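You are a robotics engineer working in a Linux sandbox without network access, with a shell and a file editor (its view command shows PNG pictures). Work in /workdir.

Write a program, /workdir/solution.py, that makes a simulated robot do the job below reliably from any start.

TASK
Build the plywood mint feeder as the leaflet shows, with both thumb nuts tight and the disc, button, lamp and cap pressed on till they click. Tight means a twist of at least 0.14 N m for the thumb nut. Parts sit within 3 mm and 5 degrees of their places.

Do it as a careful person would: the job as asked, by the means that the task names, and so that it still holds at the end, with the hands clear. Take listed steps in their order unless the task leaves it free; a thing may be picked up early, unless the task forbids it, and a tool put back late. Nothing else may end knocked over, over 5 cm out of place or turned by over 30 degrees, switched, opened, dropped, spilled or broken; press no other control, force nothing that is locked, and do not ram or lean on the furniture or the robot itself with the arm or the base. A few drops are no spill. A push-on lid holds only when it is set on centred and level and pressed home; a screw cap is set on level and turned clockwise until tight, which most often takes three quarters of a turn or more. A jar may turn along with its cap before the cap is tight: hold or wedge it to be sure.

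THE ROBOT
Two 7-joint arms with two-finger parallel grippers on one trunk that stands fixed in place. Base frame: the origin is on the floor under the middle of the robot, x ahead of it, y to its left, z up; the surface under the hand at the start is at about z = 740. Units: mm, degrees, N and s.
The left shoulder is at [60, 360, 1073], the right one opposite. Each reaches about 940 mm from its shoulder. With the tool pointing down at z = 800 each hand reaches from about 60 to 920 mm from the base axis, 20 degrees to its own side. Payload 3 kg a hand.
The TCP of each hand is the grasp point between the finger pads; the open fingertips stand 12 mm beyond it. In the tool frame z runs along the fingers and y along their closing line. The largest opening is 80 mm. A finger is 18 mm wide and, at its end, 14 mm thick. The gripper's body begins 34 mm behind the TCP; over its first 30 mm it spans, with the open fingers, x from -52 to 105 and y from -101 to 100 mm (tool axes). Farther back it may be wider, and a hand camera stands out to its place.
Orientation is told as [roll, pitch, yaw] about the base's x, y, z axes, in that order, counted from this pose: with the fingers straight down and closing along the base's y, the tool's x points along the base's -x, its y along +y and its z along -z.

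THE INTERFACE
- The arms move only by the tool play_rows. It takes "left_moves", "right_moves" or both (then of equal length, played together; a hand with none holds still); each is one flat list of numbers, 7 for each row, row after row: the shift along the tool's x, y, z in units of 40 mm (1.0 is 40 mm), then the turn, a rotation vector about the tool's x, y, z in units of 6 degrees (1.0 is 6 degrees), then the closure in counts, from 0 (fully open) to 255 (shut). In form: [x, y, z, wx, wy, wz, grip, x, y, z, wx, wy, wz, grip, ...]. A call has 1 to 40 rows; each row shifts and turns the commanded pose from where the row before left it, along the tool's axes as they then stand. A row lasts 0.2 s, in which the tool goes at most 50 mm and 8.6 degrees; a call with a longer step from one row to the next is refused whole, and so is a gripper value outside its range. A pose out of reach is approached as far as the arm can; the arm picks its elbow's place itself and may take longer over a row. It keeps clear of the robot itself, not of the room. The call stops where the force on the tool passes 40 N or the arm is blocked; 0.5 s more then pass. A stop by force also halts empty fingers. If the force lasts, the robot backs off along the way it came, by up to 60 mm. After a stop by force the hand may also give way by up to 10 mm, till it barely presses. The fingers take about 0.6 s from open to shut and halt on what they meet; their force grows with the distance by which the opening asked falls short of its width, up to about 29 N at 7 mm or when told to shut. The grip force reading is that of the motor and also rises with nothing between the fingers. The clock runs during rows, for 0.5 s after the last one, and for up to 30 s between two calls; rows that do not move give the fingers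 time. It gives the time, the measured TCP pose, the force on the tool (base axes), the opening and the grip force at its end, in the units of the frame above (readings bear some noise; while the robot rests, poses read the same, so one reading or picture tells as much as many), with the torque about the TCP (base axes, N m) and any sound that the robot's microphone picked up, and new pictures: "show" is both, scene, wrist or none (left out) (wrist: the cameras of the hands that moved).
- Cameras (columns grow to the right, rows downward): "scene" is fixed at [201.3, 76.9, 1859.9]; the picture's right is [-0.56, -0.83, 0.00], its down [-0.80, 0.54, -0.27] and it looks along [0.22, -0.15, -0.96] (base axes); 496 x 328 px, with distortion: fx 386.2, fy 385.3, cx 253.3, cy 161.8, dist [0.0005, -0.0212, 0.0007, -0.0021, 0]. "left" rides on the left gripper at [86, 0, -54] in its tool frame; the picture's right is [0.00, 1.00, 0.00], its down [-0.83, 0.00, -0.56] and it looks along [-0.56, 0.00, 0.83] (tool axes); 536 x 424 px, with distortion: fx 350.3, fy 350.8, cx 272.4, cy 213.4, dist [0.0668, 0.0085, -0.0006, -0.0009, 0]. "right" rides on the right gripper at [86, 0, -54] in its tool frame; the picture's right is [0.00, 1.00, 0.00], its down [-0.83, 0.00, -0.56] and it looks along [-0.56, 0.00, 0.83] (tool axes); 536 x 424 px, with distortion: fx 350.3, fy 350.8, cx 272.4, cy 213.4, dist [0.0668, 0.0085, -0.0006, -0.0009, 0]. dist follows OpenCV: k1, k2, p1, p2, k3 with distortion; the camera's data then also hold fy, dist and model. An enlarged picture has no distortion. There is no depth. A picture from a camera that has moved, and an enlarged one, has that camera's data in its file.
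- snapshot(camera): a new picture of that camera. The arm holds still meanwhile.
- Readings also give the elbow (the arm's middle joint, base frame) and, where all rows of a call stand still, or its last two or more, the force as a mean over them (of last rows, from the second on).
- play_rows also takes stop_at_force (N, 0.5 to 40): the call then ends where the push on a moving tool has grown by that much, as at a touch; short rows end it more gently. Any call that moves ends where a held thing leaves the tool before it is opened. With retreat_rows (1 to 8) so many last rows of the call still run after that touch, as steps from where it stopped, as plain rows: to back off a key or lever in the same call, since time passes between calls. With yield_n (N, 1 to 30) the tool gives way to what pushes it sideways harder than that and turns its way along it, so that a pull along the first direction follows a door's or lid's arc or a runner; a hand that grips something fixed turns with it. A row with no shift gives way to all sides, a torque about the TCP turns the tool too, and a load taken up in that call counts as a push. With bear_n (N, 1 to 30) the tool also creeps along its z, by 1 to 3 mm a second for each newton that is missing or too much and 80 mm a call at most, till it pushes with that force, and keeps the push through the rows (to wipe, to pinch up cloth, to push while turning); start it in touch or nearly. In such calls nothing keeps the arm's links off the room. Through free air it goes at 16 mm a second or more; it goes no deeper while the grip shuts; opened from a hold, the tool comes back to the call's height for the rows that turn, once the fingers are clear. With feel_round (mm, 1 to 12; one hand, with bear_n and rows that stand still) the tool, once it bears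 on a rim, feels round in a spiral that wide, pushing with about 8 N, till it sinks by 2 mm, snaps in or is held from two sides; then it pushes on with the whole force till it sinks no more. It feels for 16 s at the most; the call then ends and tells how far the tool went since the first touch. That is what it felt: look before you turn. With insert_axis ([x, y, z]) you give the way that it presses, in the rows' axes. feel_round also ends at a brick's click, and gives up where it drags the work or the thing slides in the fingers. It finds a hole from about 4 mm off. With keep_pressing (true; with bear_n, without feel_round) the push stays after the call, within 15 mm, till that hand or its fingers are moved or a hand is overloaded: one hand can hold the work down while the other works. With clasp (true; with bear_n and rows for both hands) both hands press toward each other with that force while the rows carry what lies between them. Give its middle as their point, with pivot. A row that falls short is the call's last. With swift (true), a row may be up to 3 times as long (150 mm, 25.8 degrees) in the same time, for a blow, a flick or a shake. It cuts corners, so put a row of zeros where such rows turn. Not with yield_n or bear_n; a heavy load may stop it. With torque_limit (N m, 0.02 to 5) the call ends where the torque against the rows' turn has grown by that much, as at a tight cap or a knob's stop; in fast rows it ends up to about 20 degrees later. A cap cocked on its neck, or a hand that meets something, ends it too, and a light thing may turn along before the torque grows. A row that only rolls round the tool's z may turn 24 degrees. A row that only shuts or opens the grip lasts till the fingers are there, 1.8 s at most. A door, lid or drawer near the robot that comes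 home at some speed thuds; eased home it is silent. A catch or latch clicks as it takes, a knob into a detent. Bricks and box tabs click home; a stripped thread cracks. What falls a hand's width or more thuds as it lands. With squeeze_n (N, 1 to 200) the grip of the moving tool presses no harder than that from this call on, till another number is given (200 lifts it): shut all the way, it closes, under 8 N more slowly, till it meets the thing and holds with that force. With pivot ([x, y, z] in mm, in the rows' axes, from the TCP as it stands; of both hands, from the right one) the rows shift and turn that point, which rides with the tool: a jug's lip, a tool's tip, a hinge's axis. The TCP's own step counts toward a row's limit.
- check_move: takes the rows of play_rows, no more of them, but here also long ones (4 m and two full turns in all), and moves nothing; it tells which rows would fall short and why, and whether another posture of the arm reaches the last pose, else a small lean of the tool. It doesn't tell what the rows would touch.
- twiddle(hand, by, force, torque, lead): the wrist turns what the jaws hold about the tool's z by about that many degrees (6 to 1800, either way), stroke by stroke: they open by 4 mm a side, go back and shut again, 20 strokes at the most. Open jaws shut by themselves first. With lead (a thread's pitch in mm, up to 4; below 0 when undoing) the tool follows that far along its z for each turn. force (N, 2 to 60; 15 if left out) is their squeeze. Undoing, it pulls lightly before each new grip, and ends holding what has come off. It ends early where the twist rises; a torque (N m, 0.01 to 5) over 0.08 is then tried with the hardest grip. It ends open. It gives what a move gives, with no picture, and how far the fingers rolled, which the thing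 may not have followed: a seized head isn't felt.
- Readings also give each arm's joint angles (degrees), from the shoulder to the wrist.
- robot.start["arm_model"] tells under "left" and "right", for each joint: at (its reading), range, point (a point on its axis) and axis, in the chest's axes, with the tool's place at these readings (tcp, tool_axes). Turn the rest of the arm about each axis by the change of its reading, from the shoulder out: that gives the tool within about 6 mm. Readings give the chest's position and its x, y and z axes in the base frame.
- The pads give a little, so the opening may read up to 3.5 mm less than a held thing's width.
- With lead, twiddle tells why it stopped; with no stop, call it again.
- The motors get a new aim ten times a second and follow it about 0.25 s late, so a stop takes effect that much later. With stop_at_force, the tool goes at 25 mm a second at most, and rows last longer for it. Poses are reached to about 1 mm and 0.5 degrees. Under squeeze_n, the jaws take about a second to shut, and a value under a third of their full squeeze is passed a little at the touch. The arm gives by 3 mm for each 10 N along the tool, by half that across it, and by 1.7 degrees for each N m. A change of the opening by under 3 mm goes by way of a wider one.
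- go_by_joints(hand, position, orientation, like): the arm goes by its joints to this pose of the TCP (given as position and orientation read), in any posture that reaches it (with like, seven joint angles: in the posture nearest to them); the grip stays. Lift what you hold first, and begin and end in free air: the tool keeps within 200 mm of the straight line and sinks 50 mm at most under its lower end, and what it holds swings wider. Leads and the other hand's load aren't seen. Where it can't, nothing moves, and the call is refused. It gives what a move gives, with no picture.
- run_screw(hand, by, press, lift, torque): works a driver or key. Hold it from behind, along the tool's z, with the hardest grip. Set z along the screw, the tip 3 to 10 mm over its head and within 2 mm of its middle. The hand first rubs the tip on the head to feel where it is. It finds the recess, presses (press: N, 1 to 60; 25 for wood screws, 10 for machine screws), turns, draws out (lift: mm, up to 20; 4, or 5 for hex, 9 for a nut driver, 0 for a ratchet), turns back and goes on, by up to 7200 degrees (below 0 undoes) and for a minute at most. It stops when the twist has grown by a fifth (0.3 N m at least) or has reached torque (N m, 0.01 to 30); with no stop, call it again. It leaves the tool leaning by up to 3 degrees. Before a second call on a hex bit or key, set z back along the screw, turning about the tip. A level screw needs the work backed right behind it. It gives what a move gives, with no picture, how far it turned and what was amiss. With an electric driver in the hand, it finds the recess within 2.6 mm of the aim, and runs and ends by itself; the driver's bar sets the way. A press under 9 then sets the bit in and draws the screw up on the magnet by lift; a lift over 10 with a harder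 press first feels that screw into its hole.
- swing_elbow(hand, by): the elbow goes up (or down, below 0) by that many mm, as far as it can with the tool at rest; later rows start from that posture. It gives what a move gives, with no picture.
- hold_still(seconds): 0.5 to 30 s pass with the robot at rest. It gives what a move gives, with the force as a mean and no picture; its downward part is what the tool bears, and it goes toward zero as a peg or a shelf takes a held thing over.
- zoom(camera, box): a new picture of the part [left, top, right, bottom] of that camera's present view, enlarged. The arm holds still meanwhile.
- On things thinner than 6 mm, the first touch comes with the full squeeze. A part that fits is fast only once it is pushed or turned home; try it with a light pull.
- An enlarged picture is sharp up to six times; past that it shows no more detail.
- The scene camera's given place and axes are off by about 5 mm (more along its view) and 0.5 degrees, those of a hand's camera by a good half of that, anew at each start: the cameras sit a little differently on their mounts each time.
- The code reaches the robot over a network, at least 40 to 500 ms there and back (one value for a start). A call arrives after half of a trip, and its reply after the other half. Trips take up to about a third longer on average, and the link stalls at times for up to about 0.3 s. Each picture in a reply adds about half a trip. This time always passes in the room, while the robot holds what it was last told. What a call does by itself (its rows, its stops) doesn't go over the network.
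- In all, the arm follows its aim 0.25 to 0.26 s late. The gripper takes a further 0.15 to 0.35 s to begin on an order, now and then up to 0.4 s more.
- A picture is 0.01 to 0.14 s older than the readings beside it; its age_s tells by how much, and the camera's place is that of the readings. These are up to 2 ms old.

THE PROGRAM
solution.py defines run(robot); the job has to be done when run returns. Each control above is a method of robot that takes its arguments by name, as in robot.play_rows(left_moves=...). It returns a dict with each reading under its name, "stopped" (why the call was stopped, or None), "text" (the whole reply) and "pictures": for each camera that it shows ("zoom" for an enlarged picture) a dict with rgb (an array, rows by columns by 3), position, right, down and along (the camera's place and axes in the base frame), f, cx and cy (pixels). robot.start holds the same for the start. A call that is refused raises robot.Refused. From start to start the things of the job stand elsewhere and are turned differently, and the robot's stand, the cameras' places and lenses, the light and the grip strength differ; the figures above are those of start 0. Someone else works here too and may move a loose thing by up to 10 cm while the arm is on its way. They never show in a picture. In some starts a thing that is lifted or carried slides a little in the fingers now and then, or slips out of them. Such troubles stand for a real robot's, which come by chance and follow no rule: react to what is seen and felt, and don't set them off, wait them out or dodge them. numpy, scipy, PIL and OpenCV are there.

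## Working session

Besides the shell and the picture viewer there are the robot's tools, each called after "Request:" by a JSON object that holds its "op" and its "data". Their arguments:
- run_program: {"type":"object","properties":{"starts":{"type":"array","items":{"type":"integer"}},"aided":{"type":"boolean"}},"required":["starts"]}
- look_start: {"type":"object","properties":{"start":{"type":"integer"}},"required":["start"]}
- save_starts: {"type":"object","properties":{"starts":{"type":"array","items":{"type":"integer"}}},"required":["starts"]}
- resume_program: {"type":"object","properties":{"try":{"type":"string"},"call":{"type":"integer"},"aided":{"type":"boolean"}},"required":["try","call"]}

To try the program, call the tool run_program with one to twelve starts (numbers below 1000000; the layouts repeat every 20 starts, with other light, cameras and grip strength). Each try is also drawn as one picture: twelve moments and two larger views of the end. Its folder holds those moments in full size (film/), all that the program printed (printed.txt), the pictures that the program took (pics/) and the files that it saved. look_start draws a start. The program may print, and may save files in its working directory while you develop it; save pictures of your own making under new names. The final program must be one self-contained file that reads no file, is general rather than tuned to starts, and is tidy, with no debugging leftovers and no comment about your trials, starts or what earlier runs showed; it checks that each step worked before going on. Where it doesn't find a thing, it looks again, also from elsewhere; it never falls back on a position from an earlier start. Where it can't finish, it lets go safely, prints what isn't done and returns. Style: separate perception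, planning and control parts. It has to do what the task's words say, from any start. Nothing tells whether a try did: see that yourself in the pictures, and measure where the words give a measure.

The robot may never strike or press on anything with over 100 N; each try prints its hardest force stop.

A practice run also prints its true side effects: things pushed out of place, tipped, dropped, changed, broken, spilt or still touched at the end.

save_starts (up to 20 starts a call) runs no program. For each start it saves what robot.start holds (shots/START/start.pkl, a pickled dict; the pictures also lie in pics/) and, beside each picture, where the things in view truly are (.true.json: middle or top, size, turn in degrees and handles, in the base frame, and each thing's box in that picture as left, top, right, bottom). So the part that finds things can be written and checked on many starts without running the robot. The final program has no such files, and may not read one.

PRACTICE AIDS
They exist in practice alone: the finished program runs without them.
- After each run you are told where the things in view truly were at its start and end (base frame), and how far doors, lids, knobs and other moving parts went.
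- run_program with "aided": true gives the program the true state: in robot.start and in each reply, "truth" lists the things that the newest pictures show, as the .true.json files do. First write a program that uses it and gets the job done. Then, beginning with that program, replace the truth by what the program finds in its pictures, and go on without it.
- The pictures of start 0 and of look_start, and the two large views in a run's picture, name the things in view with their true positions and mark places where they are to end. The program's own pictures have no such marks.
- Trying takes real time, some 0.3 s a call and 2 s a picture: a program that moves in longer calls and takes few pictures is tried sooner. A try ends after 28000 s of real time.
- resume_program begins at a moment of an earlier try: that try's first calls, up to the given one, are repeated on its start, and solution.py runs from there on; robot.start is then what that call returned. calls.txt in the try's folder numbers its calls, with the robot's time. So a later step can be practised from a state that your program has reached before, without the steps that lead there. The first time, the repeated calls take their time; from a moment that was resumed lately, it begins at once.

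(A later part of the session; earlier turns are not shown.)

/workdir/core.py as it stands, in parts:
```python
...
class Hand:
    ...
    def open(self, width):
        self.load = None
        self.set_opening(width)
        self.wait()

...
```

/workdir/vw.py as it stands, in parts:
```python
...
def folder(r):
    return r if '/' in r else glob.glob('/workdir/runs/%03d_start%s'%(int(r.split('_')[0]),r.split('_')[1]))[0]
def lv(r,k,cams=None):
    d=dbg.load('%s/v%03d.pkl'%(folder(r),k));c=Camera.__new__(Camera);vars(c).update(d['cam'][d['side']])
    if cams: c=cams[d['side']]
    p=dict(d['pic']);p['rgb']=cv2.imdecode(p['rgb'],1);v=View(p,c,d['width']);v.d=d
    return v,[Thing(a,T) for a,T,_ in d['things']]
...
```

Request:
{"op": "run_program", "data": {"starts": [91,97,89,88,86,94,81,85], "aided": true}}

```text
start 91: the program ran to its end; ended at 732 s after 312 calls; force stops 0; side effects: none; picture: runs/026_start91/film.png
truly, at the start (base frame, mm): feeder base middle [428.0, -91.0, 751.0], turned -96.0 degrees; side wall middle [320.0, 125.0, 790.0], turned -90.0 degrees; cross brace middle [288.0, 255.0, 758.0], turned -90.0 degrees; side wall middle [320.0, 75.0, 790.0], turned -90.0 degrees; cross brace middle [332.0, 255.0, 758.0], turned -90.0 degrees; servo plate middle [410.0, 255.0, 759.0], turned -90.0 degrees; controller board middle [440.0, 101.0, 756.0], turned -90.0 degrees; block battery middle [562.0, 256.0, 749.0], turned 44.0 degrees; catch dish middle [565.0, -10.0, 750.0], turned 166.0 degrees; hopper bridge middle [282.0, -90.0, 759.0], turned 0.0 degrees; feeder deck middle [335.0, -340.0, 785.0], turned -90.0 degrees; servo middle [258.0, -207.0, 766.0], turned -176.0 degrees; spacer middle [690.0,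 -416.0, 752.0], turned -79.0 degrees; hopper tube middle [558.0, -145.0, 782.0], turned 22.0 degrees; start button middle [563.0, -524.0, 756.0], turned -98.0 degrees; pilot lamp middle [504.0, -514.0, 756.0], turned -177.0 degrees
truly, at the end (base frame, mm): feeder base middle [428.0, -92.0, 751.0], turned -96.0 degrees; side wall middle [443.0, 16.0, 761.0], turned 85.0 degrees; cross brace middle [482.0, -96.0, 813.0], turned -96.0 degrees; side wall middle [423.0, -141.0, 791.0], turned -96.0 degrees; cross brace middle [370.0, -85.0, 799.0], turned -90.0 degrees; servo plate middle [429.0, -90.0, 787.0], turned -96.0 degrees; controller board middle [462.0, -95.0, 763.0], turned -96.0 degrees; block battery middle [436.0, -14.0, 756.0], turned -95.0 degrees; catch dish middle [393.0, -79.0, 757.0], turned 93.0 degrees; hopper bridge middle [282.0, -90.0, 759.0], turned 0.0 degrees; feeder deck middle [335.0, -340.0, 785.0], turned -90.0 degrees; servo middle [258.0, -207.0, 766.0], turned -176.0 degrees; spacer middle [690.0, -416.0, 752.0], turned -79.0 degrees; hopper tube middle [558.0, -145.0, 782.0], turned 22.0 degrees; start button middle [563.0, -524.0, 756.0], turned -98.0 degrees; pilot lamp middle [504.0, -514.0, 756.0], turned -177.0 degrees
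Taking up the plate again: the plate does not show in its place.
Stopped: the plate is not to be found.  Not done: plate, servo, deck, button, lamp, disc, spacer, spacer, bridge, nut, nut, tube, cap.
calls 312 clock 732 real 1089 cpu 95

start 97: the program ran to its end; ended at 1152 s after 453 calls; force stops 0; side effects: none; picture: runs/026_start97/film.png
truly, at the start (base frame, mm): feeder base middle [558.0, 123.0, 751.0], turned -84.0 degrees; side wall middle [470.0, 325.0, 790.0], turned -90.0 degrees; cross brace middle [438.0, 455.0, 758.0], turned -90.0 degrees; side wall middle [470.0, 275.0, 790.0], turned -90.0 degrees; cross brace middle [482.0, 455.0, 758.0], turned -90.0 degrees; servo plate middle [560.0, 455.0, 759.0], turned -90.0 degrees; controller board middle [768.0, 476.0, 746.0], turned 117.0 degrees; block battery middle [656.0, 444.0, 749.0], turned -92.0 degrees; catch dish middle [725.0, 181.0, 750.0], turned -92.0 degrees; hopper bridge middle [432.0, 110.0, 759.0], turned 0.0 degrees; feeder deck middle [485.0, -140.0, 785.0], turned -90.0 degrees; servo middle [635.0, -90.0, 769.0], turned -90.0 degrees; spacer middle [720.0, 2.0, 752.0], turned 140.0 degrees; spacer middle [747.0, -221.0, 752.0], turned -54.0 degrees; hopper tube middle [679.0, 93.0, 782.0], turned -81.0 degrees; start button middle [686.0, 43.0, 756.0], turned 81.0 degrees
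truly, at the end (base frame, mm): feeder base middle [558.0, 124.0, 751.0], turned -85.0 degrees; side wall middle [554.0, 173.0, 791.0], turned -85.0 degrees; block battery middle [551.0, 201.0, 756.0], turned -85.0 degrees; catch dish middle [521.0, 130.0, 757.0], turned 112.0 degrees; hopper bridge middle [560.0, 98.0, 866.0], turned 95.0 degrees; feeder deck middle [558.0, 123.0, 855.0], turned -85.0 degrees; hopper tube middle [560.0, 98.0, 887.0], turned 174.0 degrees; start button middle [543.0, 49.0, 836.0], turned -7.0 degrees; pilot lamp middle [587.0, 53.0, 836.0], turned 88.0 degrees; thumb nut middle [617.0, 103.0, 876.0], turned 75.0 degrees; thumb nut middle [504.0, 92.0, 876.0], turned -142.0 degrees; pocket disc middle [558.0, 133.0, 848.0], turned -85.0 degrees; hopper cap middle [560.0, 98.0, 928.0], turned -97.0 degrees
The feeder is built.
calls 453 clock 1152 real 2003 cpu 67

start 89: the program ran to its end; ended at 1268 s after 532 calls; force stops 0; side effects: none; picture: runs/026_start89/film.png
truly, at the start (base frame, mm): feeder base middle [529.0, 28.0, 751.0], turned -94.0 degrees; side wall middle [420.0, 225.0, 790.0], turned -90.0 degrees; cross brace middle [388.0, 355.0, 758.0], turned -90.0 degrees; side wall middle [420.0, 175.0, 790.0], turned -90.0 degrees; cross brace middle [432.0, 355.0, 758.0], turned -90.0 degrees; servo plate middle [510.0, 355.0, 759.0], turned -90.0 degrees; controller board middle [536.0, 196.0, 756.0], turned -87.0 degrees; block battery middle [710.0, 367.0, 749.0], turned -75.0 degrees; catch dish middle [673.0, 78.0, 750.0], turned -87.0 degrees; hopper bridge middle [382.0, 10.0, 759.0], turned 0.0 degrees; feeder deck middle [435.0, -240.0, 785.0], turned -90.0 degrees; servo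 middle [553.0, -411.0, 750.0], turned 173.0 degrees; spacer middle [538.0, -157.0, 752.0], turned 45.0 degrees; spacer middle [425.0, -11.0, 752.0], turned 91.0 degrees; hopper tube middle [649.0, -87.0, 782.0], turned 15.0 degrees; start button middle [384.0, -100.0, 756.0], turned 31.0 degrees
truly, at the end (base frame, mm): feeder base middle [525.0, 27.0, 751.0], turned -96.0 degrees; side wall middle [530.0, 77.0, 791.0], turned 84.0 degrees; side wall middle [520.0, -23.0, 791.0], turned -96.0 degrees; hopper bridge middle [522.0, 1.0, 866.0], turned -96.0 degrees; feeder deck middle [524.0, 27.0, 855.0], turned -96.0 degrees; hopper tube middle [522.0, 1.0, 887.0], turned -89.0 degrees; start button middle [495.0, -43.0, 836.0], turned 159.0 degrees; pilot lamp middle [539.0, -48.0, 836.0], turned 132.0 degrees; thumb nut middle [579.0, -4.0, 876.0], turned 44.0 degrees; thumb nut middle [465.0, 7.0, 876.0], turned 104.0 degrees; pocket disc middle [526.0, 36.0, 848.0], turned -96.0 degrees; hopper cap middle [522.0, 1.0, 928.0], turned 20.0 degrees
Taking up the brace again: the brace has left the left hand.
Taking up the brace again: the brace does not lie as it was first seen.
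The feeder is built.
calls 532 clock 1267 real 2106 cpu 73

start 88: the program ran to its end; ended at 1149 s after 494 calls; force stops 0; side effects: none; picture: runs/026_start88/film.png
truly, at the start (base frame, mm): feeder base middle [497.0, -112.0, 751.0], turned 108.0 degrees; side wall middle [370.0, 125.0, 790.0], turned -90.0 degrees; cross brace middle [338.0, 255.0, 758.0], turned -90.0 degrees; side wall middle [370.0, 75.0, 790.0], turned -90.0 degrees; cross brace middle [382.0, 255.0, 758.0], turned -90.0 degrees; servo plate middle [460.0, 255.0, 759.0], turned -90.0 degrees; controller board middle [310.0, 24.0, 746.0], turned -10.0 degrees; block battery middle [569.0, 307.0, 749.0], turned 142.0 degrees; catch dish middle [557.0, 220.0, 750.0], turned 157.0 degrees; hopper bridge middle [332.0, -90.0, 759.0], turned 0.0 degrees; feeder deck middle [385.0, -340.0, 785.0], turned -90.0 degrees; servo middle [482.0, 60.0, 766.0], turned 176.0 degrees; spacer middle [684.0, -434.0, 752.0], turned 122.0 degrees; spacer middle [288.0, -250.0, 752.0], turned -63.0 degrees; hopper tube middle [634.0, -309.0, 782.0], turned -90.0 degrees; start button middle [636.0, -434.0, 756.0], turned -63.0 degrees
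truly, at the end (base frame, mm): feeder base middle [497.0, -112.0, 751.0], turned 108.0 degrees; side wall middle [482.0, -64.0, 791.0], turned 108.0 degrees; side wall middle [513.0, -159.0, 791.0], turned -72.0 degrees; cross brace middle [446.0, -128.0, 817.0], turned -72.0 degrees; controller board middle [465.0, -123.0, 763.0], turned 108.0 degrees; block battery middle [521.0, -186.0, 756.0], turned 108.0 degrees; hopper bridge middle [490.0, -87.0, 866.0], turned -72.0 degrees; feeder deck middle [498.0, -111.0, 855.0], turned 108.0 degrees; hopper tube middle [490.0, -86.0, 887.0], turned -150.0 degrees; start button middle [496.0, -35.0, 836.0], turned -149.0 degrees; pilot lamp middle [454.0, -49.0, 836.0], turned -162.0 degrees; pocket disc middle [501.0, -122.0, 848.0], turned 110.0 degrees; hopper cap middle [490.0, -86.0, 928.0], turned 6.0 degrees
Taking up the lamp again: the fingers do not close on the lamp as they should.
Taking up the lamp again: the lamp does not lie as it was first seen.
The feeder is built.
calls 494 clock 1149 real 2033 cpu 65

start 86: the program ran to its end; ended at 1080 s after 475 calls; force stops 0; side effects: none; picture: runs/026_start86/film.png
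truly, at the start (base frame, mm): feeder base middle [462.0, -38.0, 751.0], turned -79.0 degrees; side wall middle [370.0, 175.0, 790.0], turned -90.0 degrees; cross brace middle [338.0, 305.0, 758.0], turned -90.0 degrees; side wall middle [370.0, 125.0, 790.0], turned -90.0 degrees; cross brace middle [382.0, 305.0, 758.0], turned -90.0 degrees; servo plate middle [460.0, 305.0, 759.0], turned -90.0 degrees; controller board middle [494.0, 145.0, 756.0], turned -82.0 degrees; block battery middle [659.0, 314.0, 749.0], turned -93.0 degrees; catch dish middle [611.0, 52.0, 750.0], turned -167.0 degrees; hopper bridge middle [332.0, -40.0, 759.0], turned 0.0 degrees; feeder deck middle [385.0, -290.0, 785.0], turned -90.0 degrees; servo middle [712.0, -233.0, 766.0], turned -130.0 degrees; spacer middle [408.0, -444.0, 752.0], turned -21.0 degrees; spacer middle [650.0, -294.0, 752.0], turned -144.0 degrees; hopper tube middle [535.0, 277.0, 782.0], turned 170.0 degrees; start button middle [613.0, -168.0, 756.0], turned 171.0 degrees
truly, at the end (base frame, mm): feeder base middle [462.0, -37.0, 751.0], turned -79.0 degrees; side wall middle [452.0, 12.0, 791.0], turned -79.0 degrees; hopper bridge middle [466.0, -63.0, 866.0], turned -79.0 degrees; feeder deck middle [462.0, -37.0, 855.0], turned -79.0 degrees; hopper tube middle [466.0, -63.0, 887.0], turned 43.0 degrees; start button middle [454.0, -113.0, 836.0], turned -73.0 degrees; pilot lamp middle [497.0, -105.0, 836.0], turned -153.0 degrees; thumb nut middle [523.0, -52.0, 876.0], turned -41.0 degrees; thumb nut middle [411.0, -74.0, 876.0], turned -15.0 degrees; pocket disc middle [460.0, -28.0, 848.0], turned -78.0 degrees; hopper cap middle [466.0, -63.0, 928.0], turned -78.0 degrees
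The feeder is built.
calls 475 clock 1080 real 1809 cpu 68

start 94: the program ran to its end; ended at 1126 s after 460 calls; force stops 0; side effects: none; picture: runs/026_start94/film.png
truly, at the start (base frame, mm): feeder base middle [654.0, 56.0, 751.0], turned -148.0 degrees; side wall middle [520.0, 275.0, 790.0], turned -90.0 degrees; cross brace middle [488.0, 405.0, 758.0], turned -90.0 degrees; side wall middle [520.0, 225.0, 790.0], turned -90.0 degrees; cross brace middle [532.0, 405.0, 758.0], turned -90.0 degrees; servo plate middle [610.0, 405.0, 759.0], turned -90.0 degrees; controller board middle [640.0, 251.0, 756.0], turned -90.0 degrees; block battery middle [673.0, 493.0, 749.0], turned 118.0 degrees; catch dish middle [834.0, 383.0, 750.0], turned -143.0 degrees; hopper bridge middle [482.0, 60.0, 759.0], turned 0.0 degrees; feeder deck middle [535.0, -190.0, 785.0], turned -90.0 degrees; servo middle [541.0, -332.0, 766.0], turned -176.0 degrees; spacer middle [498.0, -41.0, 752.0], turned 129.0 degrees; spacer middle [590.0, -310.0, 752.0], turned 88.0 degrees; hopper tube middle [680.0, 352.0, 782.0], turned -176.0 degrees; start button middle [651.0, -390.0, 756.0], turned -135.0 degrees
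truly, at the end (base frame, mm): feeder base middle [653.0, 56.0, 751.0], turned -148.0 degrees; side wall middle [611.0, 30.0, 791.0], turned -148.0 degrees; hopper bridge middle [631.0, 43.0, 866.0], turned -148.0 degrees; feeder deck middle [653.0, 56.0, 855.0], turned -148.0 degrees; hopper tube middle [631.0, 43.0, 887.0], turned -76.0 degrees; start button middle [580.0, 36.0, 836.0], turned -87.0 degrees; pilot lamp middle [603.0, -1.0, 836.0], turned 170.0 degrees; thumb nut middle [661.0, -6.0, 876.0], turned 20.0 degrees; thumb nut middle [601.0, 91.0, 876.0], turned -41.0 degrees; pocket disc middle [661.0, 62.0, 848.0], turned -148.0 degrees; hopper cap middle [631.0, 43.0, 928.0], turned -179.0 degrees
Taking up the lamp again: the lamp does not lie as it was first seen.
Taking up the lamp again: the lamp does not lie as it was first seen.
The feeder is built.
calls 460 clock 1125 real 1812 cpu 73

start 81: the program ran to its end; ended at 973 s after 469 calls; force stops 0; side effects: none; picture: runs/026_start81/film.png
truly, at the start (base frame, mm): feeder base middle [520.0, 10.0, 751.0], turned -90.0 degrees; side wall middle [420.0, 225.0, 790.0], turned -90.0 degrees; cross brace middle [388.0, 355.0, 758.0], turned -90.0 degrees; side wall middle [420.0, 175.0, 790.0], turned -90.0 degrees; cross brace middle [432.0, 355.0, 758.0], turned -90.0 degrees; servo plate middle [510.0, 355.0, 759.0], turned -90.0 degrees; controller board middle [537.0, 206.0, 756.0], turned -92.0 degrees; block battery middle [641.0, 352.0, 749.0], turned -59.0 degrees; catch dish middle [658.0, 62.0, 750.0], turned -171.0 degrees; hopper bridge middle [382.0, 10.0, 759.0], turned 0.0 degrees; feeder deck middle [435.0, -240.0, 785.0], turned -90.0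 degrees; servo middle [564.0, -413.0, 750.0], turned 28.0 degrees; spacer middle [479.0, -398.0, 752.0], turned 164.0 degrees; hopper tube middle [677.0, -113.0, 782.0], turned -51.0 degrees; start button middle [370.0, -111.0, 769.0], turned -49.0 degrees; pilot lamp middle [662.0, -28.0, 756.0], turned -89.0 degrees
truly, at the end (base frame, mm): feeder base middle [520.0, 10.0, 751.0], turned -90.0 degrees; side wall middle [520.0, 61.0, 791.0], turned -90.0 degrees; side wall middle [520.0, -39.0, 791.0], turned -90.0 degrees; hopper bridge middle [520.0, -15.0, 866.0], turned 90.0 degrees; feeder deck middle [520.0, 11.0, 855.0], turned -90.0 degrees; hopper tube middle [520.0, -15.0, 887.0], turned -144.0 degrees; start button middle [498.0, -62.0, 836.0], turned -23.0 degrees; pilot lamp middle [542.0, -62.0, 836.0], turned -60.0 degrees; thumb nut middle [577.0, -15.0, 876.0], turned 42.0 degrees; thumb nut middle [463.0, -15.0, 876.0], turned -117.0 degrees; pocket disc middle [521.0, 20.0, 848.0], turned -90.0 degrees; hopper cap middle [520.0, -15.0, 928.0], turned 102.0 degrees
Taking up the dish again: the dish does not lie as it was first seen.
The feeder is built.
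calls 469 clock 973 real 1640 cpu 66

start 85: the program ran to its end; ended at 723 s after 349 calls; force stops 0; side effects: none; picture: runs/026_start85/film.png
truly, at the start (base frame, mm): feeder base middle [463.0, 76.0, 751.0], turned -90.0 degrees; side wall middle [370.0, 275.0, 790.0], turned -90.0 degrees; cross brace middle [338.0, 405.0, 758.0], turned -90.0 degrees; side wall middle [370.0, 225.0, 790.0], turned -90.0 degrees; cross brace middle [382.0, 405.0, 758.0], turned -90.0 degrees; servo plate middle [460.0, 405.0, 759.0], turned -90.0 degrees; controller board middle [492.0, 252.0, 756.0], turned -90.0 degrees; block battery middle [567.0, 389.0, 749.0], turned -128.0 degrees; catch dish middle [685.0, 373.0, 750.0], turned 81.0 degrees; hopper bridge middle [332.0, 60.0, 759.0], turned 0.0 degrees; feeder deck middle [385.0, -190.0, 785.0], turned -90.0 degrees; servo middle [721.0, -346.0, 766.0], turned -133.0 degrees; spacer middle [686.0, -210.0, 752.0], turned -43.0 degrees; spacer middle [583.0, -210.0, 752.0], turned -119.0 degrees; hopper tube middle [593.0, 71.0, 782.0], turned -75.0 degrees; start button middle [402.0, -70.0, 756.0], turned -77.0 degrees
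truly, at the end (base frame, mm): feeder base middle [461.0, 76.0, 751.0], turned -90.0 degrees; side wall middle [461.0, 126.0, 791.0], turned 90.0 degrees; side wall middle [461.0, 26.0, 791.0], turned -90.0 degrees; block battery middle [462.0, 154.0, 756.0], turned -90.0 degrees; hopper bridge middle [332.0, 60.0, 759.0], turned 0.0 degrees; feeder deck middle [461.0, 76.0, 855.0], turned -90.0 degrees; spacer middle [633.0, -166.0, 746.0], turned -108.0 degrees; spacer middle [403.0, 50.0, 850.0], turned -92.0 degrees; hopper tube middle [593.0, 71.0, 782.0], turned -75.0 degrees; start button middle [439.0, 3.0, 836.0], turned -77.0 degrees; pilot lamp middle [483.0, 3.0, 836.0], turned -46.0 degrees; thumb nut middle [577.0, -73.0, 747.0], turned 94.0 degrees; pocket disc middle [461.0, 85.0, 848.0], turned -91.0 degrees; hopper cap middle [591.0, -383.0, 746.0], turned -122.0 degrees
Taking up the lamp again: the lamp does not lie as it was first seen.
Taking up the spacer again: the fingers do not close on the spacer as they should.
Taking up the spacer again: the spacer does not lie as it was first seen.
Stopped: no grip brings the spacer to its place.  Not done: spacer, bridge, nut, nut, tube, cap.
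calls 349 clock 723 real 991 cpu 71
```

```bash
cd /workdir && cp -r src bak/src_026 && cat > sh.py <<'E'
import re,sys
from vw import folder
r,start,n=sys.argv[1:4];nth=int(sys.argv[4]) if len(sys.argv)>4 else 0;back=int(sys.argv[5]) if len(sys.argv)>5 else 0
L=open(folder(r)+'/log.txt').read().split('\n')
i=[k for k,l in enumerate(L) if start in l][nth]
for l in L[i-back:i+int(n)]:
    if re.match(r' *(! (take|seat|set_down|relocate|carry_out|hand_over|make_way) |> let_go|> release|< closer|= relays|tool goal)',l): continue
    l=re.sub(r'\[\d+\], \[\d+\], Table| M\[[^]]*\]| cpu[\d.]+| j7 -?\d+|\'|stop_at_','',l.strip());l=re.sub(r'= (sight\w*|locate)\((\w+)\([^)]*\)',r'\1 \2',l);print(re.sub(' +',' ',l)[:180])
E
python3 sh.py 26_91 'carry_out(step:wall)' 150 | grep -v "^#.*L1 \|^#.*R1 " | head -130
```

```text
> carry_out(step:wall)
#87 201s L28 [ 338.7 640.7 1050.1] F[-0.5 -0.6 0.6] w79.8
> take(way[wall right w6 gap18 room6.8 c1.4 lean0 (422.6 -141.7 742.9 y-96.0 t0.0)])
#89 208s R25 [317. 75.6 868.1] F[-0.5 -0.7 0.7] w18.1
sight wall, view33, 110) -> True (320.1 75.4 743.0 y-90.1 t0.0) belief-truth [ 0.15 0.44 -0. ] yaw -0.1
> grasp(wall(320.1 75.4 743.0 y-90.1 t0.0), Grip)
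#91 210s R2 [319.9 75.1 851.3] F[ 0.4 -0.4 0.8] w18.1 {force: 4}
#92 216s R23 [320.8 75.5 808.4] F[-0.2 0.6 0. ] w18.1 {force: 5}
#94 219s R3 [320.9 76. 837.4] F[-0.1 -1.3 -0.3] w5.7 {force: 12}
> seat(right, step:wall, -0.00)
#95 223s R14 [ 422.9 -142. 863.9] F[ 0.1 -0.1 -0.1] w5.7
sight_held wall, view34, False) -> 1.00 (422.6 -141.8 798.2 y-96.1 t0.1) belief-truth [ 0.67 0.21 -0.78] yaw -0.1
= sight_feeder(view35, 0.50) -> True base(427.8 -91.9 739.6 y-96.0 t0.0) belief-truth [-0.18 0.13 -0.39] yaw -0.0
> insert((422.6 -141.6 743.1 y-96.0 t0.0), 9.00, [2], False)
#98 226s R3 [ 422.2 -143.1 818.9] F[-0.2 -0.3 -0.8] w5.7 {force: 4}
#100 229s R9 [ 423.5 -141.7 808.8] F[-1.1 0.3 -0.6] w5.7 {force: 4} TOUCH
< insert True
#102 232s R6 [ 424. -141.6 869.1] F[ 0.9 -0.3 0.7] w13.9
= sight_feeder(view36, 0.50) -> True base(428.2 -92.0 739.6 y-96.0 t0.0) belief-truth [ 0.19 -0.01 -0.44] yaw 0.0
sight_fitted wall, view36) -> True (423.2 -141.5 743.5 y-96.0 t0.0) belief-truth [ 0.24 0.53 -0.5 ] yaw -0.0
> carry_out(step:wall)
#104 237s R17 [ 340.2 -640.3 1051.4] F[ 0.4 -0.2 -1.4] w79.8
> take(way[wall left w6 gap18 room8.0 c1.5 lean0 (433.4 -42.3 743.1 y-96.0 t0.0)])
#106 242s L18 [318.4 123.8 867.9] F[-1.1 1. 0.2] w18.3
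sight wall, view37, 110) -> True (320.2 125.2 743.0 y-90.0 t0.0) belief-truth [0.2 0.2 0. ] yaw -0.0
> grasp(wall(320.2 125.2 743.0 y-90.0 t0.0), Grip)
#108 244s L2 [319.2 124.8 849.5] F[ 0. -0.9 -0.5] w18.3 {force: 4}
#109 249s L22 [318.3 126.6 808.3] F[ 0.5 0.9 -0.8] w18.3 {force: 5}
#111 252s L3 [321. 127.3 839.3] F[ 0.6 0.1 -0.7] w5.9 {force: 12}
> seat(left, step:wall, 0.00)
#112 255s L11 [430.6 -43.5 864.7] F[-0.3 -0.4 0.5] w5.9
sight_held wall, view38, False) -> 1.00 (432.4 -44.1 799.9 y-96.4 t0.5) belief-truth [ 0.5 0.29 -0.09] yaw -0.4
= sight_feeder(view39, 0.50) -> True base(428.1 -92.2 739.7 y-96.0 t0.0) belief-truth [ 0.05 -0.21 -0.26] yaw 0.0
> insert((433.3 -42.5 743.2 y-96.0 t0.0), 9.00, [2], False)
#115 258s L3 [430.9 -43. 821.3] F[ 0.4 -0.7 0. ] w5.9 {force: 4}
#117 261s L9 [431.6 -42.6 808.8] F[-0.9 -0.2 0.9] w5.9 {force: 4} TOUCH
< insert True
#119 264s L6 [430.1 -41. 869.4] F[ 1.1 0.6 -1. ] w13.6
= sight_feeder(view40, 0.50) -> True base(427.8 -92.2 739.8 y-95.9 t0.0) belief-truth [-0.26 -0.16 -0.25] yaw 0.1
sight_fitted wall, view40) -> True (432.4 -42.5 743.5 y-95.8 t0.0) belief-truth [ 0.36 -0.45 -0.5 ] yaw 0.2
> carry_out(step:brace)
#121 271s L24 [ 342.1 638.1 1049.7] F[ 0.2 -0.4 0.5] w80.1
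> take(way[brace right w6 gap18 room7.0 c3.3 lean0 (481.5 -97.7 801.3 y84.1 t0.0)])
#123 280s R36 [289.8 254.3 830.1] F[ 0. -0.8 0.8] w18.3
sight brace, view41, 110) -> True (288.1 254.8 743.0 y90.0 t0.0) belief-truth [ 0.09 -0.23 0. ] yaw 0.0
> grasp(brace(288.1 254.8 743.0 y90.0 t0.0), Grip)
#125 282s R3 [288.6 255.6 790.6] F[ 0.4 -0.1 -0.6] w18.3 {force: 4}
#128 287s R11 [286.9 255.3 772.1] F[-0.7 0.1 -0.7] w18.3 {force: 5}
#130 290s R3 [288. 255.6 802.1] F[ 0. -0.1 0. ] w5.6 {force: 12}
> seat(right, step:brace, 180.00)
#131 294s R18 [481.9 -98.5 886.3] F[ 0. -0.3 -0.3] w5.6
sight_held brace, view42, False) -> 0.95 (482.1 -98.5 857.5 y84.0 t0.4) belief-truth [0.11 0.41 0.48] yaw 0.0
= sight_feeder(view43, 0.50) -> True base(428.0 -92.2 740.1 y-95.9 t0.0) belief-truth [-0.04 -0.15 0.14] yaw 0.1
> insert((481.7 -97.7 801.6 y84.1 t0.0), 30.00, [2], False)
#134 296s R3 [481.6 -97.8 861.2] F[-0.1 -0.6 -0.4] w5.6 {force: 4}
#135 299s R18 [481.5 -97.9 845.1] F[-0.9 -0.1 0.1] w5.6 {force: 4} TOUCH
#136 301s R11 [481.8 -98.4 842.2] F[-0.4 0.1 -0.7] w5.6 {force: 8} TOUCH
#137 318s R2 [482.8 -96.5 840.3] F[-3.1 1.5 9.5] w5.6 {bear_n: 8, feel_round: 2.5} the right tool went since the first touch: [1.1, 1.7, -1.6]
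#138 319s R8 [482.4 -96.4 840. ] F[-0.9 1.3 0.6] w5.6 {force: 4} TOUCH
#139 321s R9 [482.7 -95.3 840.2] F[-1.9 0.2 0.6] w5.6 {force: 12} TOUCH
< insert False
#140 323s R3 [484. -96.7 874. ] F[-0.6 -0.3 -0.6] w5.6 {force: 12}
sight_held brace, view44, True) -> 0.89 (480.7 -101.1 860.4 y84.3 t4.3) belief-truth [-0.09 1.02 1.35] yaw 0.3
= sight_feeder(view45, 0.50) -> True base(428.1 -92.4 740.0 y-96.0 t0.0) belief-truth [ 0.06 -0.39 -0.01] yaw 0.0
> insert((481.8 -98.0 801.5 y84.0 t0.0), 30.00, [2], False)
#144 326s R3 [ 481.4 -100.1 860.9] F[0.1 0.2 0.4] w5.6 {force: 4}
#147 330s R19 [481.4 -98.2 853.6] F[-0.4 -0.8 0.1] w5.6 {force: 4} TOUCH
#148 331s R16 [482.6 -97.5 851.4] F[-0.1 0. -0.2] w5.6 {force: 8} TOUCH
#149 348s R2 [483.5 -94.8 848.4] F[-1.7 -1.8 5.5] w5.6 {bear_n: 8, feel_round: 2.5} the right tool went since the first touch: [0.9, 2.4, -2.2]
#150 350s R13 [483.9 -95. 848.7] F[-1.1 -0.5 1. ] w5.6 {force: 4} TOUCH
#151 351s R15 [483.1 -94.3 848.6] F[0. 0.2 0.9] w5.6 {force: 12} TOUCH
< insert False
#152 353s R3 [483.3 -94.1 884.6] F[ 0.1 0.7 -0.5] w5.6 {force: 12}
sight_held brace, view46, True) -> 0.89 (481.4 -97.9 856.4 y84.0 t0.3) belief-truth [0.36 0.98 0.38] yaw 0.0
= sight_feeder(view47, 0.50) -> True base(428.2 -92.1 739.8 y-96.0 t0.0) belief-truth [ 0.18 -0.05 -0.22] yaw 0.0
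> insert((481.9 -97.7 801.3 y84.0 t0.0), 30.00, [2], False)
#156 357s R3 [482.5 -98.2 863.3] F[-0.6 0. -0.5] w5.6 {force: 4} TOUCH
#157 358s R21 [482.1 -98.4 859.2] F[0.5 0.7 0.4] w5.7 {force: 8} TOUCH
#158 376s R2 [480.8 -92.8 855.5] F[ 6.8 -1.5 7.8] w5.7 {bear_n: 8, feel_round: 2.5} the right tool went since the first touch: [-1.3, 3.7, -3.6]
#159 377s R17 [480.6 -93. 855.5] F[ 1. -0.2 2.1] w5.7 {force: 4} TOUCH
#160 379s R18 [481.3 -92.5 855.5] F[ 0.9 -1. 1.2] w5.7 {force: 12} TOUCH
< insert False
#161 381s R3 [481.3 -93.3 888.5] F[ 0.6 0. -0.1] w5.7 {force: 12}
sight_held brace, view48, True) -> 0.87 (481.8 -94.3 850.2 y83.8 t4.5) belief-truth [ 0.52 0.5 -6.86] yaw -0.2
= sight_feeder(view49, 0.50) -> True base(427.8 -92.0 740.0 y-95.9 t0.0) belief-truth [-0.17 0.02 -0.01] yaw 0.1
> insert((481.6 -97.6 801.5 y84.1 t0.0), 30.00, [2], False)
#165 384s R2 [481.6 -97.7 866.9] F[-0.1 -0.1 0.6] w5.6 {force: 4}
#168 390s R20 [ 482.1 -100.6 832.8] F[ 0.6 -0.2 0.3] w5.6 {force: 4} TOUCH
< insert True
#170 393s R6 [ 480.8 -100.5 892.2] F[0.7 0. 0.1] w13.5
= sight_feeder(view50, 0.50) -> True base(427.8 -92.2 740.2 y-95.9 t0.0) belief-truth [-0.19 -0.23 0.19] yaw 0.1
sight_fitted brace, view50) -> False (481.5 -97.8 801.5 y84.1 t0.0) belief-truth [-1.47 -6.82 7.5 ] yaw 0.1
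> closer([481.53 -97.82 816.5 ], 200, right)
#172 396s R7 [483.6 -84.1 929.6] F[ 0.5 0.2 -0.8] w79.6
= sight_feeder(view51, 0.50) -> True base(427.9 -91.8 740.1 y-95.9 t0.0) belief-truth [-0.07 0.23 0.08] yaw 0.1
sight_fitted brace, view51) -> True (481.8 -97.4 801.5 y84.0 t0.0) belief-truth [-1.19 -6.35 7.5 ] yaw -0.0
> carry_out(step:brace)
> take(way[brace right w6 gap18 room7.0 c3.3 lean0 (374.2 -86.2 801.6 y84.1 t0.0)])
#175 402s R16 [332.3 254.6 831.1] F[-0.3 -0.4 0.1] w17.6
sight brace, view52, 110) -> True (332.1 253.9 743.0 y89.9 t0.0) belief-truth [ 0.1 -1.06 0. ] yaw -0.1
> grasp(brace(332.1 253.9 743.0 y89.9 t0.0), Grip)
#177 404s R3 [332.3 254.1 789.2] F[-0.1 -0.2 0.3] w17.6 {force: 4}
#178 407s R11 [331.2 254.8 772. ] F[-0.6 -0.1 -0.5] w17.6 {force: 5}
#179 408s R2 [331.2 254.7 770.9] F[-0.3 -0.7 -0.3] w17.6 {force: 5}
#181 411s R3 [333.1 254.7 802.2] F[0.1 0.5 0.2] w5.7 {force: 12}
> seat(right, step:brace, 180.00)
#182 415s R16 [373.7 -85.3 883.6] F[ 0.1 -0.4 -0.4] w5.7
sight_held brace, view53, False) -> 0.86 (374.3 -84.4 855.9 y84.0 t0.8) belief-truth [0.21 0.47 1.92] yaw -0.0
= sight_feeder(view54, 0.50) -> True base(427.9 -92.1 739.9 y-96.0 t0.0) belief-truth [-0.13 -0.07 -0.14] yaw 0.0
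> insert((374.2 -86.5 801.4 y84.0 t0.0), 30.00, [2], False)
#185 417s R3 [372.8 -88.2 861.3] F[-0.4 -0.8 0.2] w5.7 {force: 4}
#188 422s R20 [373.9 -86.2 845.7] F[ 0.8 0. -0.1] w5.7 {force: 4} TOUCH
#189 425s R12 [374.5 -86.1 826.5] F[-1.3 0. 4.7] w5.8 {force: 8}
< insert True
#191 428s R6 [373.3 -86.2 884.4] F[ 0.1 -0.6 -0.2] w13.7
= sight_feeder(view55, 0.50) -> True base(427.7 -92.2 739.7 y-96.0 t0.0) belief-truth [-0.32 -0.2 -0.29] yaw 0.0
sight_fitted brace, view55) -> False (374.0 -86.6 801.5 y84.0 t0.0) belief-truth [ 0.98 -8.6 17.5 ] yaw -3.0
```

View /workdir/runs/026_start91/film.png

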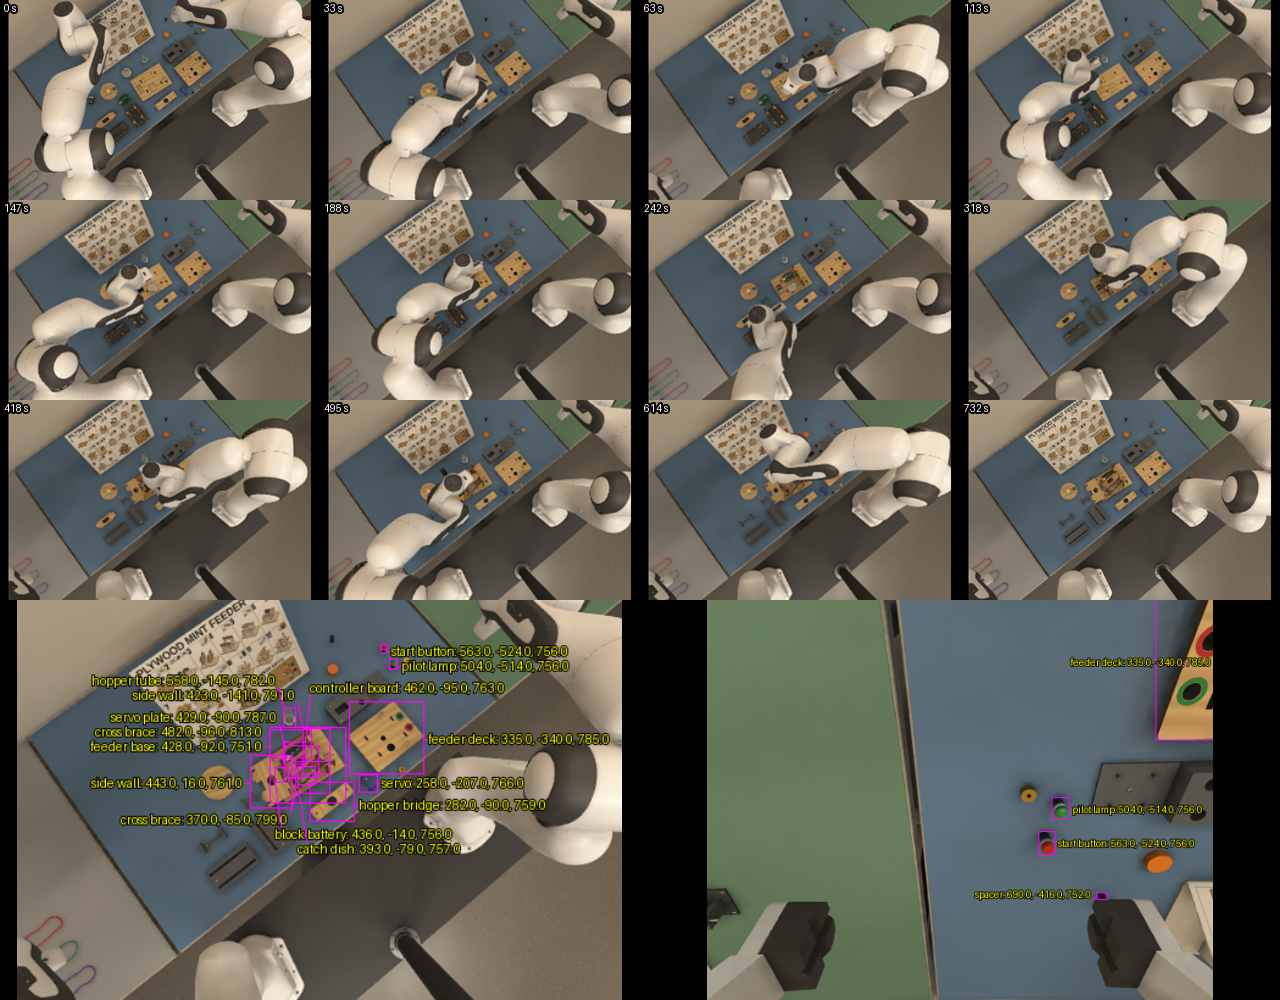

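```bash
cd /workdir && python3 - <<'E'
from vw import *
for k in range(40,52):
    v,W=lv('26_91',k)
    print(k,[(o['name'][-5:],o['centre'],o.get('size'),{q:o[q] for q in o if q not in('name','centre','size','box','handles')}) for o in v.d['truth'] if o['name']=='side wall'])
E
python3 vw.py 26_91:40,43,45,47,49,51:wall,brace
```

```text
40 [(' wall', [432.0, -42.0, 791.0], [6.0, 134.0, 94.0], {'yaw': -96.0, 'tilt': 0, 'foot_top_z': [744.0, 838.0]}), (' wall', [423.0, -142.0, 791.0], [6.0, 134.0, 94.0], {'yaw': -96.0, 'tilt': 0, 'foot_top_z': [744.0, 838.0]})]
41 [(' wall', [432.0, -42.0, 791.0], [6.0, 134.0, 94.0], {'yaw': -96.0, 'tilt': 0, 'foot_top_z': [744.0, 838.0]}), (' wall', [423.0, -142.0, 791.0], [6.0, 134.0, 94.0], {'yaw': -96.0, 'tilt': 0, 'foot_top_z': [744.0, 838.0]})]
42 [(' wall', [432.0, -42.0, 791.0], [6.0, 134.0, 94.0], {'yaw': -96.0, 'tilt': 0, 'foot_top_z': [744.0, 838.0]}), (' wall', [423.0, -142.0, 791.0], [6.0, 134.0, 94.0], {'yaw': -96.0, 'tilt': 0, 'foot_top_z': [744.0, 838.0]})]
43 [(' wall', [432.0, -42.0, 791.0], [6.0, 134.0, 94.0], {'yaw': -96.0, 'tilt': 0, 'foot_top_z': [744.0, 838.0]}), (' wall', [423.0, -142.0, 791.0], [6.0, 134.0, 94.0], {'yaw': -96.0, 'tilt': 0, 'foot_top_z': [744.0, 838.0]})]
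44 [(' wall', [435.0, -46.0, 799.0], [6.0, 134.0, 94.0], {'yaw': -96.0, 'tilt': 0, 'foot_top_z': [752.0, 846.0]}), (' wall', [423.0, -142.0, 791.0], [6.0, 134.0, 94.0], {'yaw': -96.0, 'tilt': 0, 'foot_top_z': [744.0, 838.0]})]
45 [(' wall', [435.0, -46.0, 799.0], [6.0, 134.0, 94.0], {'yaw': -96.0, 'tilt': 0, 'foot_top_z': [752.0, 846.0]}), (' wall', [423.0, -142.0, 791.0], [6.0, 134.0, 94.0], {'yaw': -96.0, 'tilt': 0, 'foot_top_z': [744.0, 838.0]})]
46 [(' wall', [438.0, -38.0, 799.0], [6.0, 134.0, 94.0], {'yaw': -93.0, 'tilt': 0, 'foot_top_z': [752.0, 846.0]}), (' wall', [423.0, -142.0, 791.0], [6.0, 134.0, 94.0], {'yaw': -96.0, 'tilt': 0, 'foot_top_z': [744.0, 838.0]})]
47 [(' wall', [438.0, -38.0, 799.0], [6.0, 134.0, 94.0], {'yaw': -93.0, 'tilt': 0, 'foot_top_z': [752.0, 846.0]}), (' wall', [423.0, -142.0, 791.0], [6.0, 134.0, 94.0], {'yaw': -96.0, 'tilt': 0, 'foot_top_z': [744.0, 838.0]})]
48 [(' wall', [443.0, 16.0, 761.0], [6.0, 134.0, 94.0], {'yaw': 85.0, 'tilt': 111, 'foot_top_z': [738.0, 783.0]}), (' wall', [422.0, -142.0, 791.0], [6.0, 134.0, 94.0], {'yaw': -96.0, 'tilt': 0, 'foot_top_z': [744.0, 838.0]})]
49 [(' wall', [443.0, 16.0, 761.0], [6.0, 134.0, 94.0], {'yaw': 85.0, 'tilt': 111, 'foot_top_z': [738.0, 783.0]}), (' wall', [422.0, -142.0, 791.0], [6.0, 134.0, 94.0], {'yaw': -96.0, 'tilt': 0, 'foot_top_z': [744.0, 838.0]})]
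50 [(' wall', [443.0, 16.0, 761.0], [6.0, 134.0, 94.0], {'yaw': 85.0, 'tilt': 111, 'foot_top_z': [738.0, 783.0]}), (' wall', [423.0, -138.0, 791.0], [6.0, 134.0, 94.0], {'yaw': -96.0, 'tilt': 6, 'foot_top_z': [744.0, 838.0]})]
51 [(' wall', [443.0, 16.0, 761.0], [6.0, 134.0, 94.0], {'yaw': 85.0, 'tilt': 111, 'foot_top_z': [738.0, 783.0]}), (' wall', [423.0, -138.0, 791.0], [6.0, 134.0, 94.0], {'yaw': -96.0, 'tilt': 6, 'foot_top_z': [744.0, 838.0]})]
```

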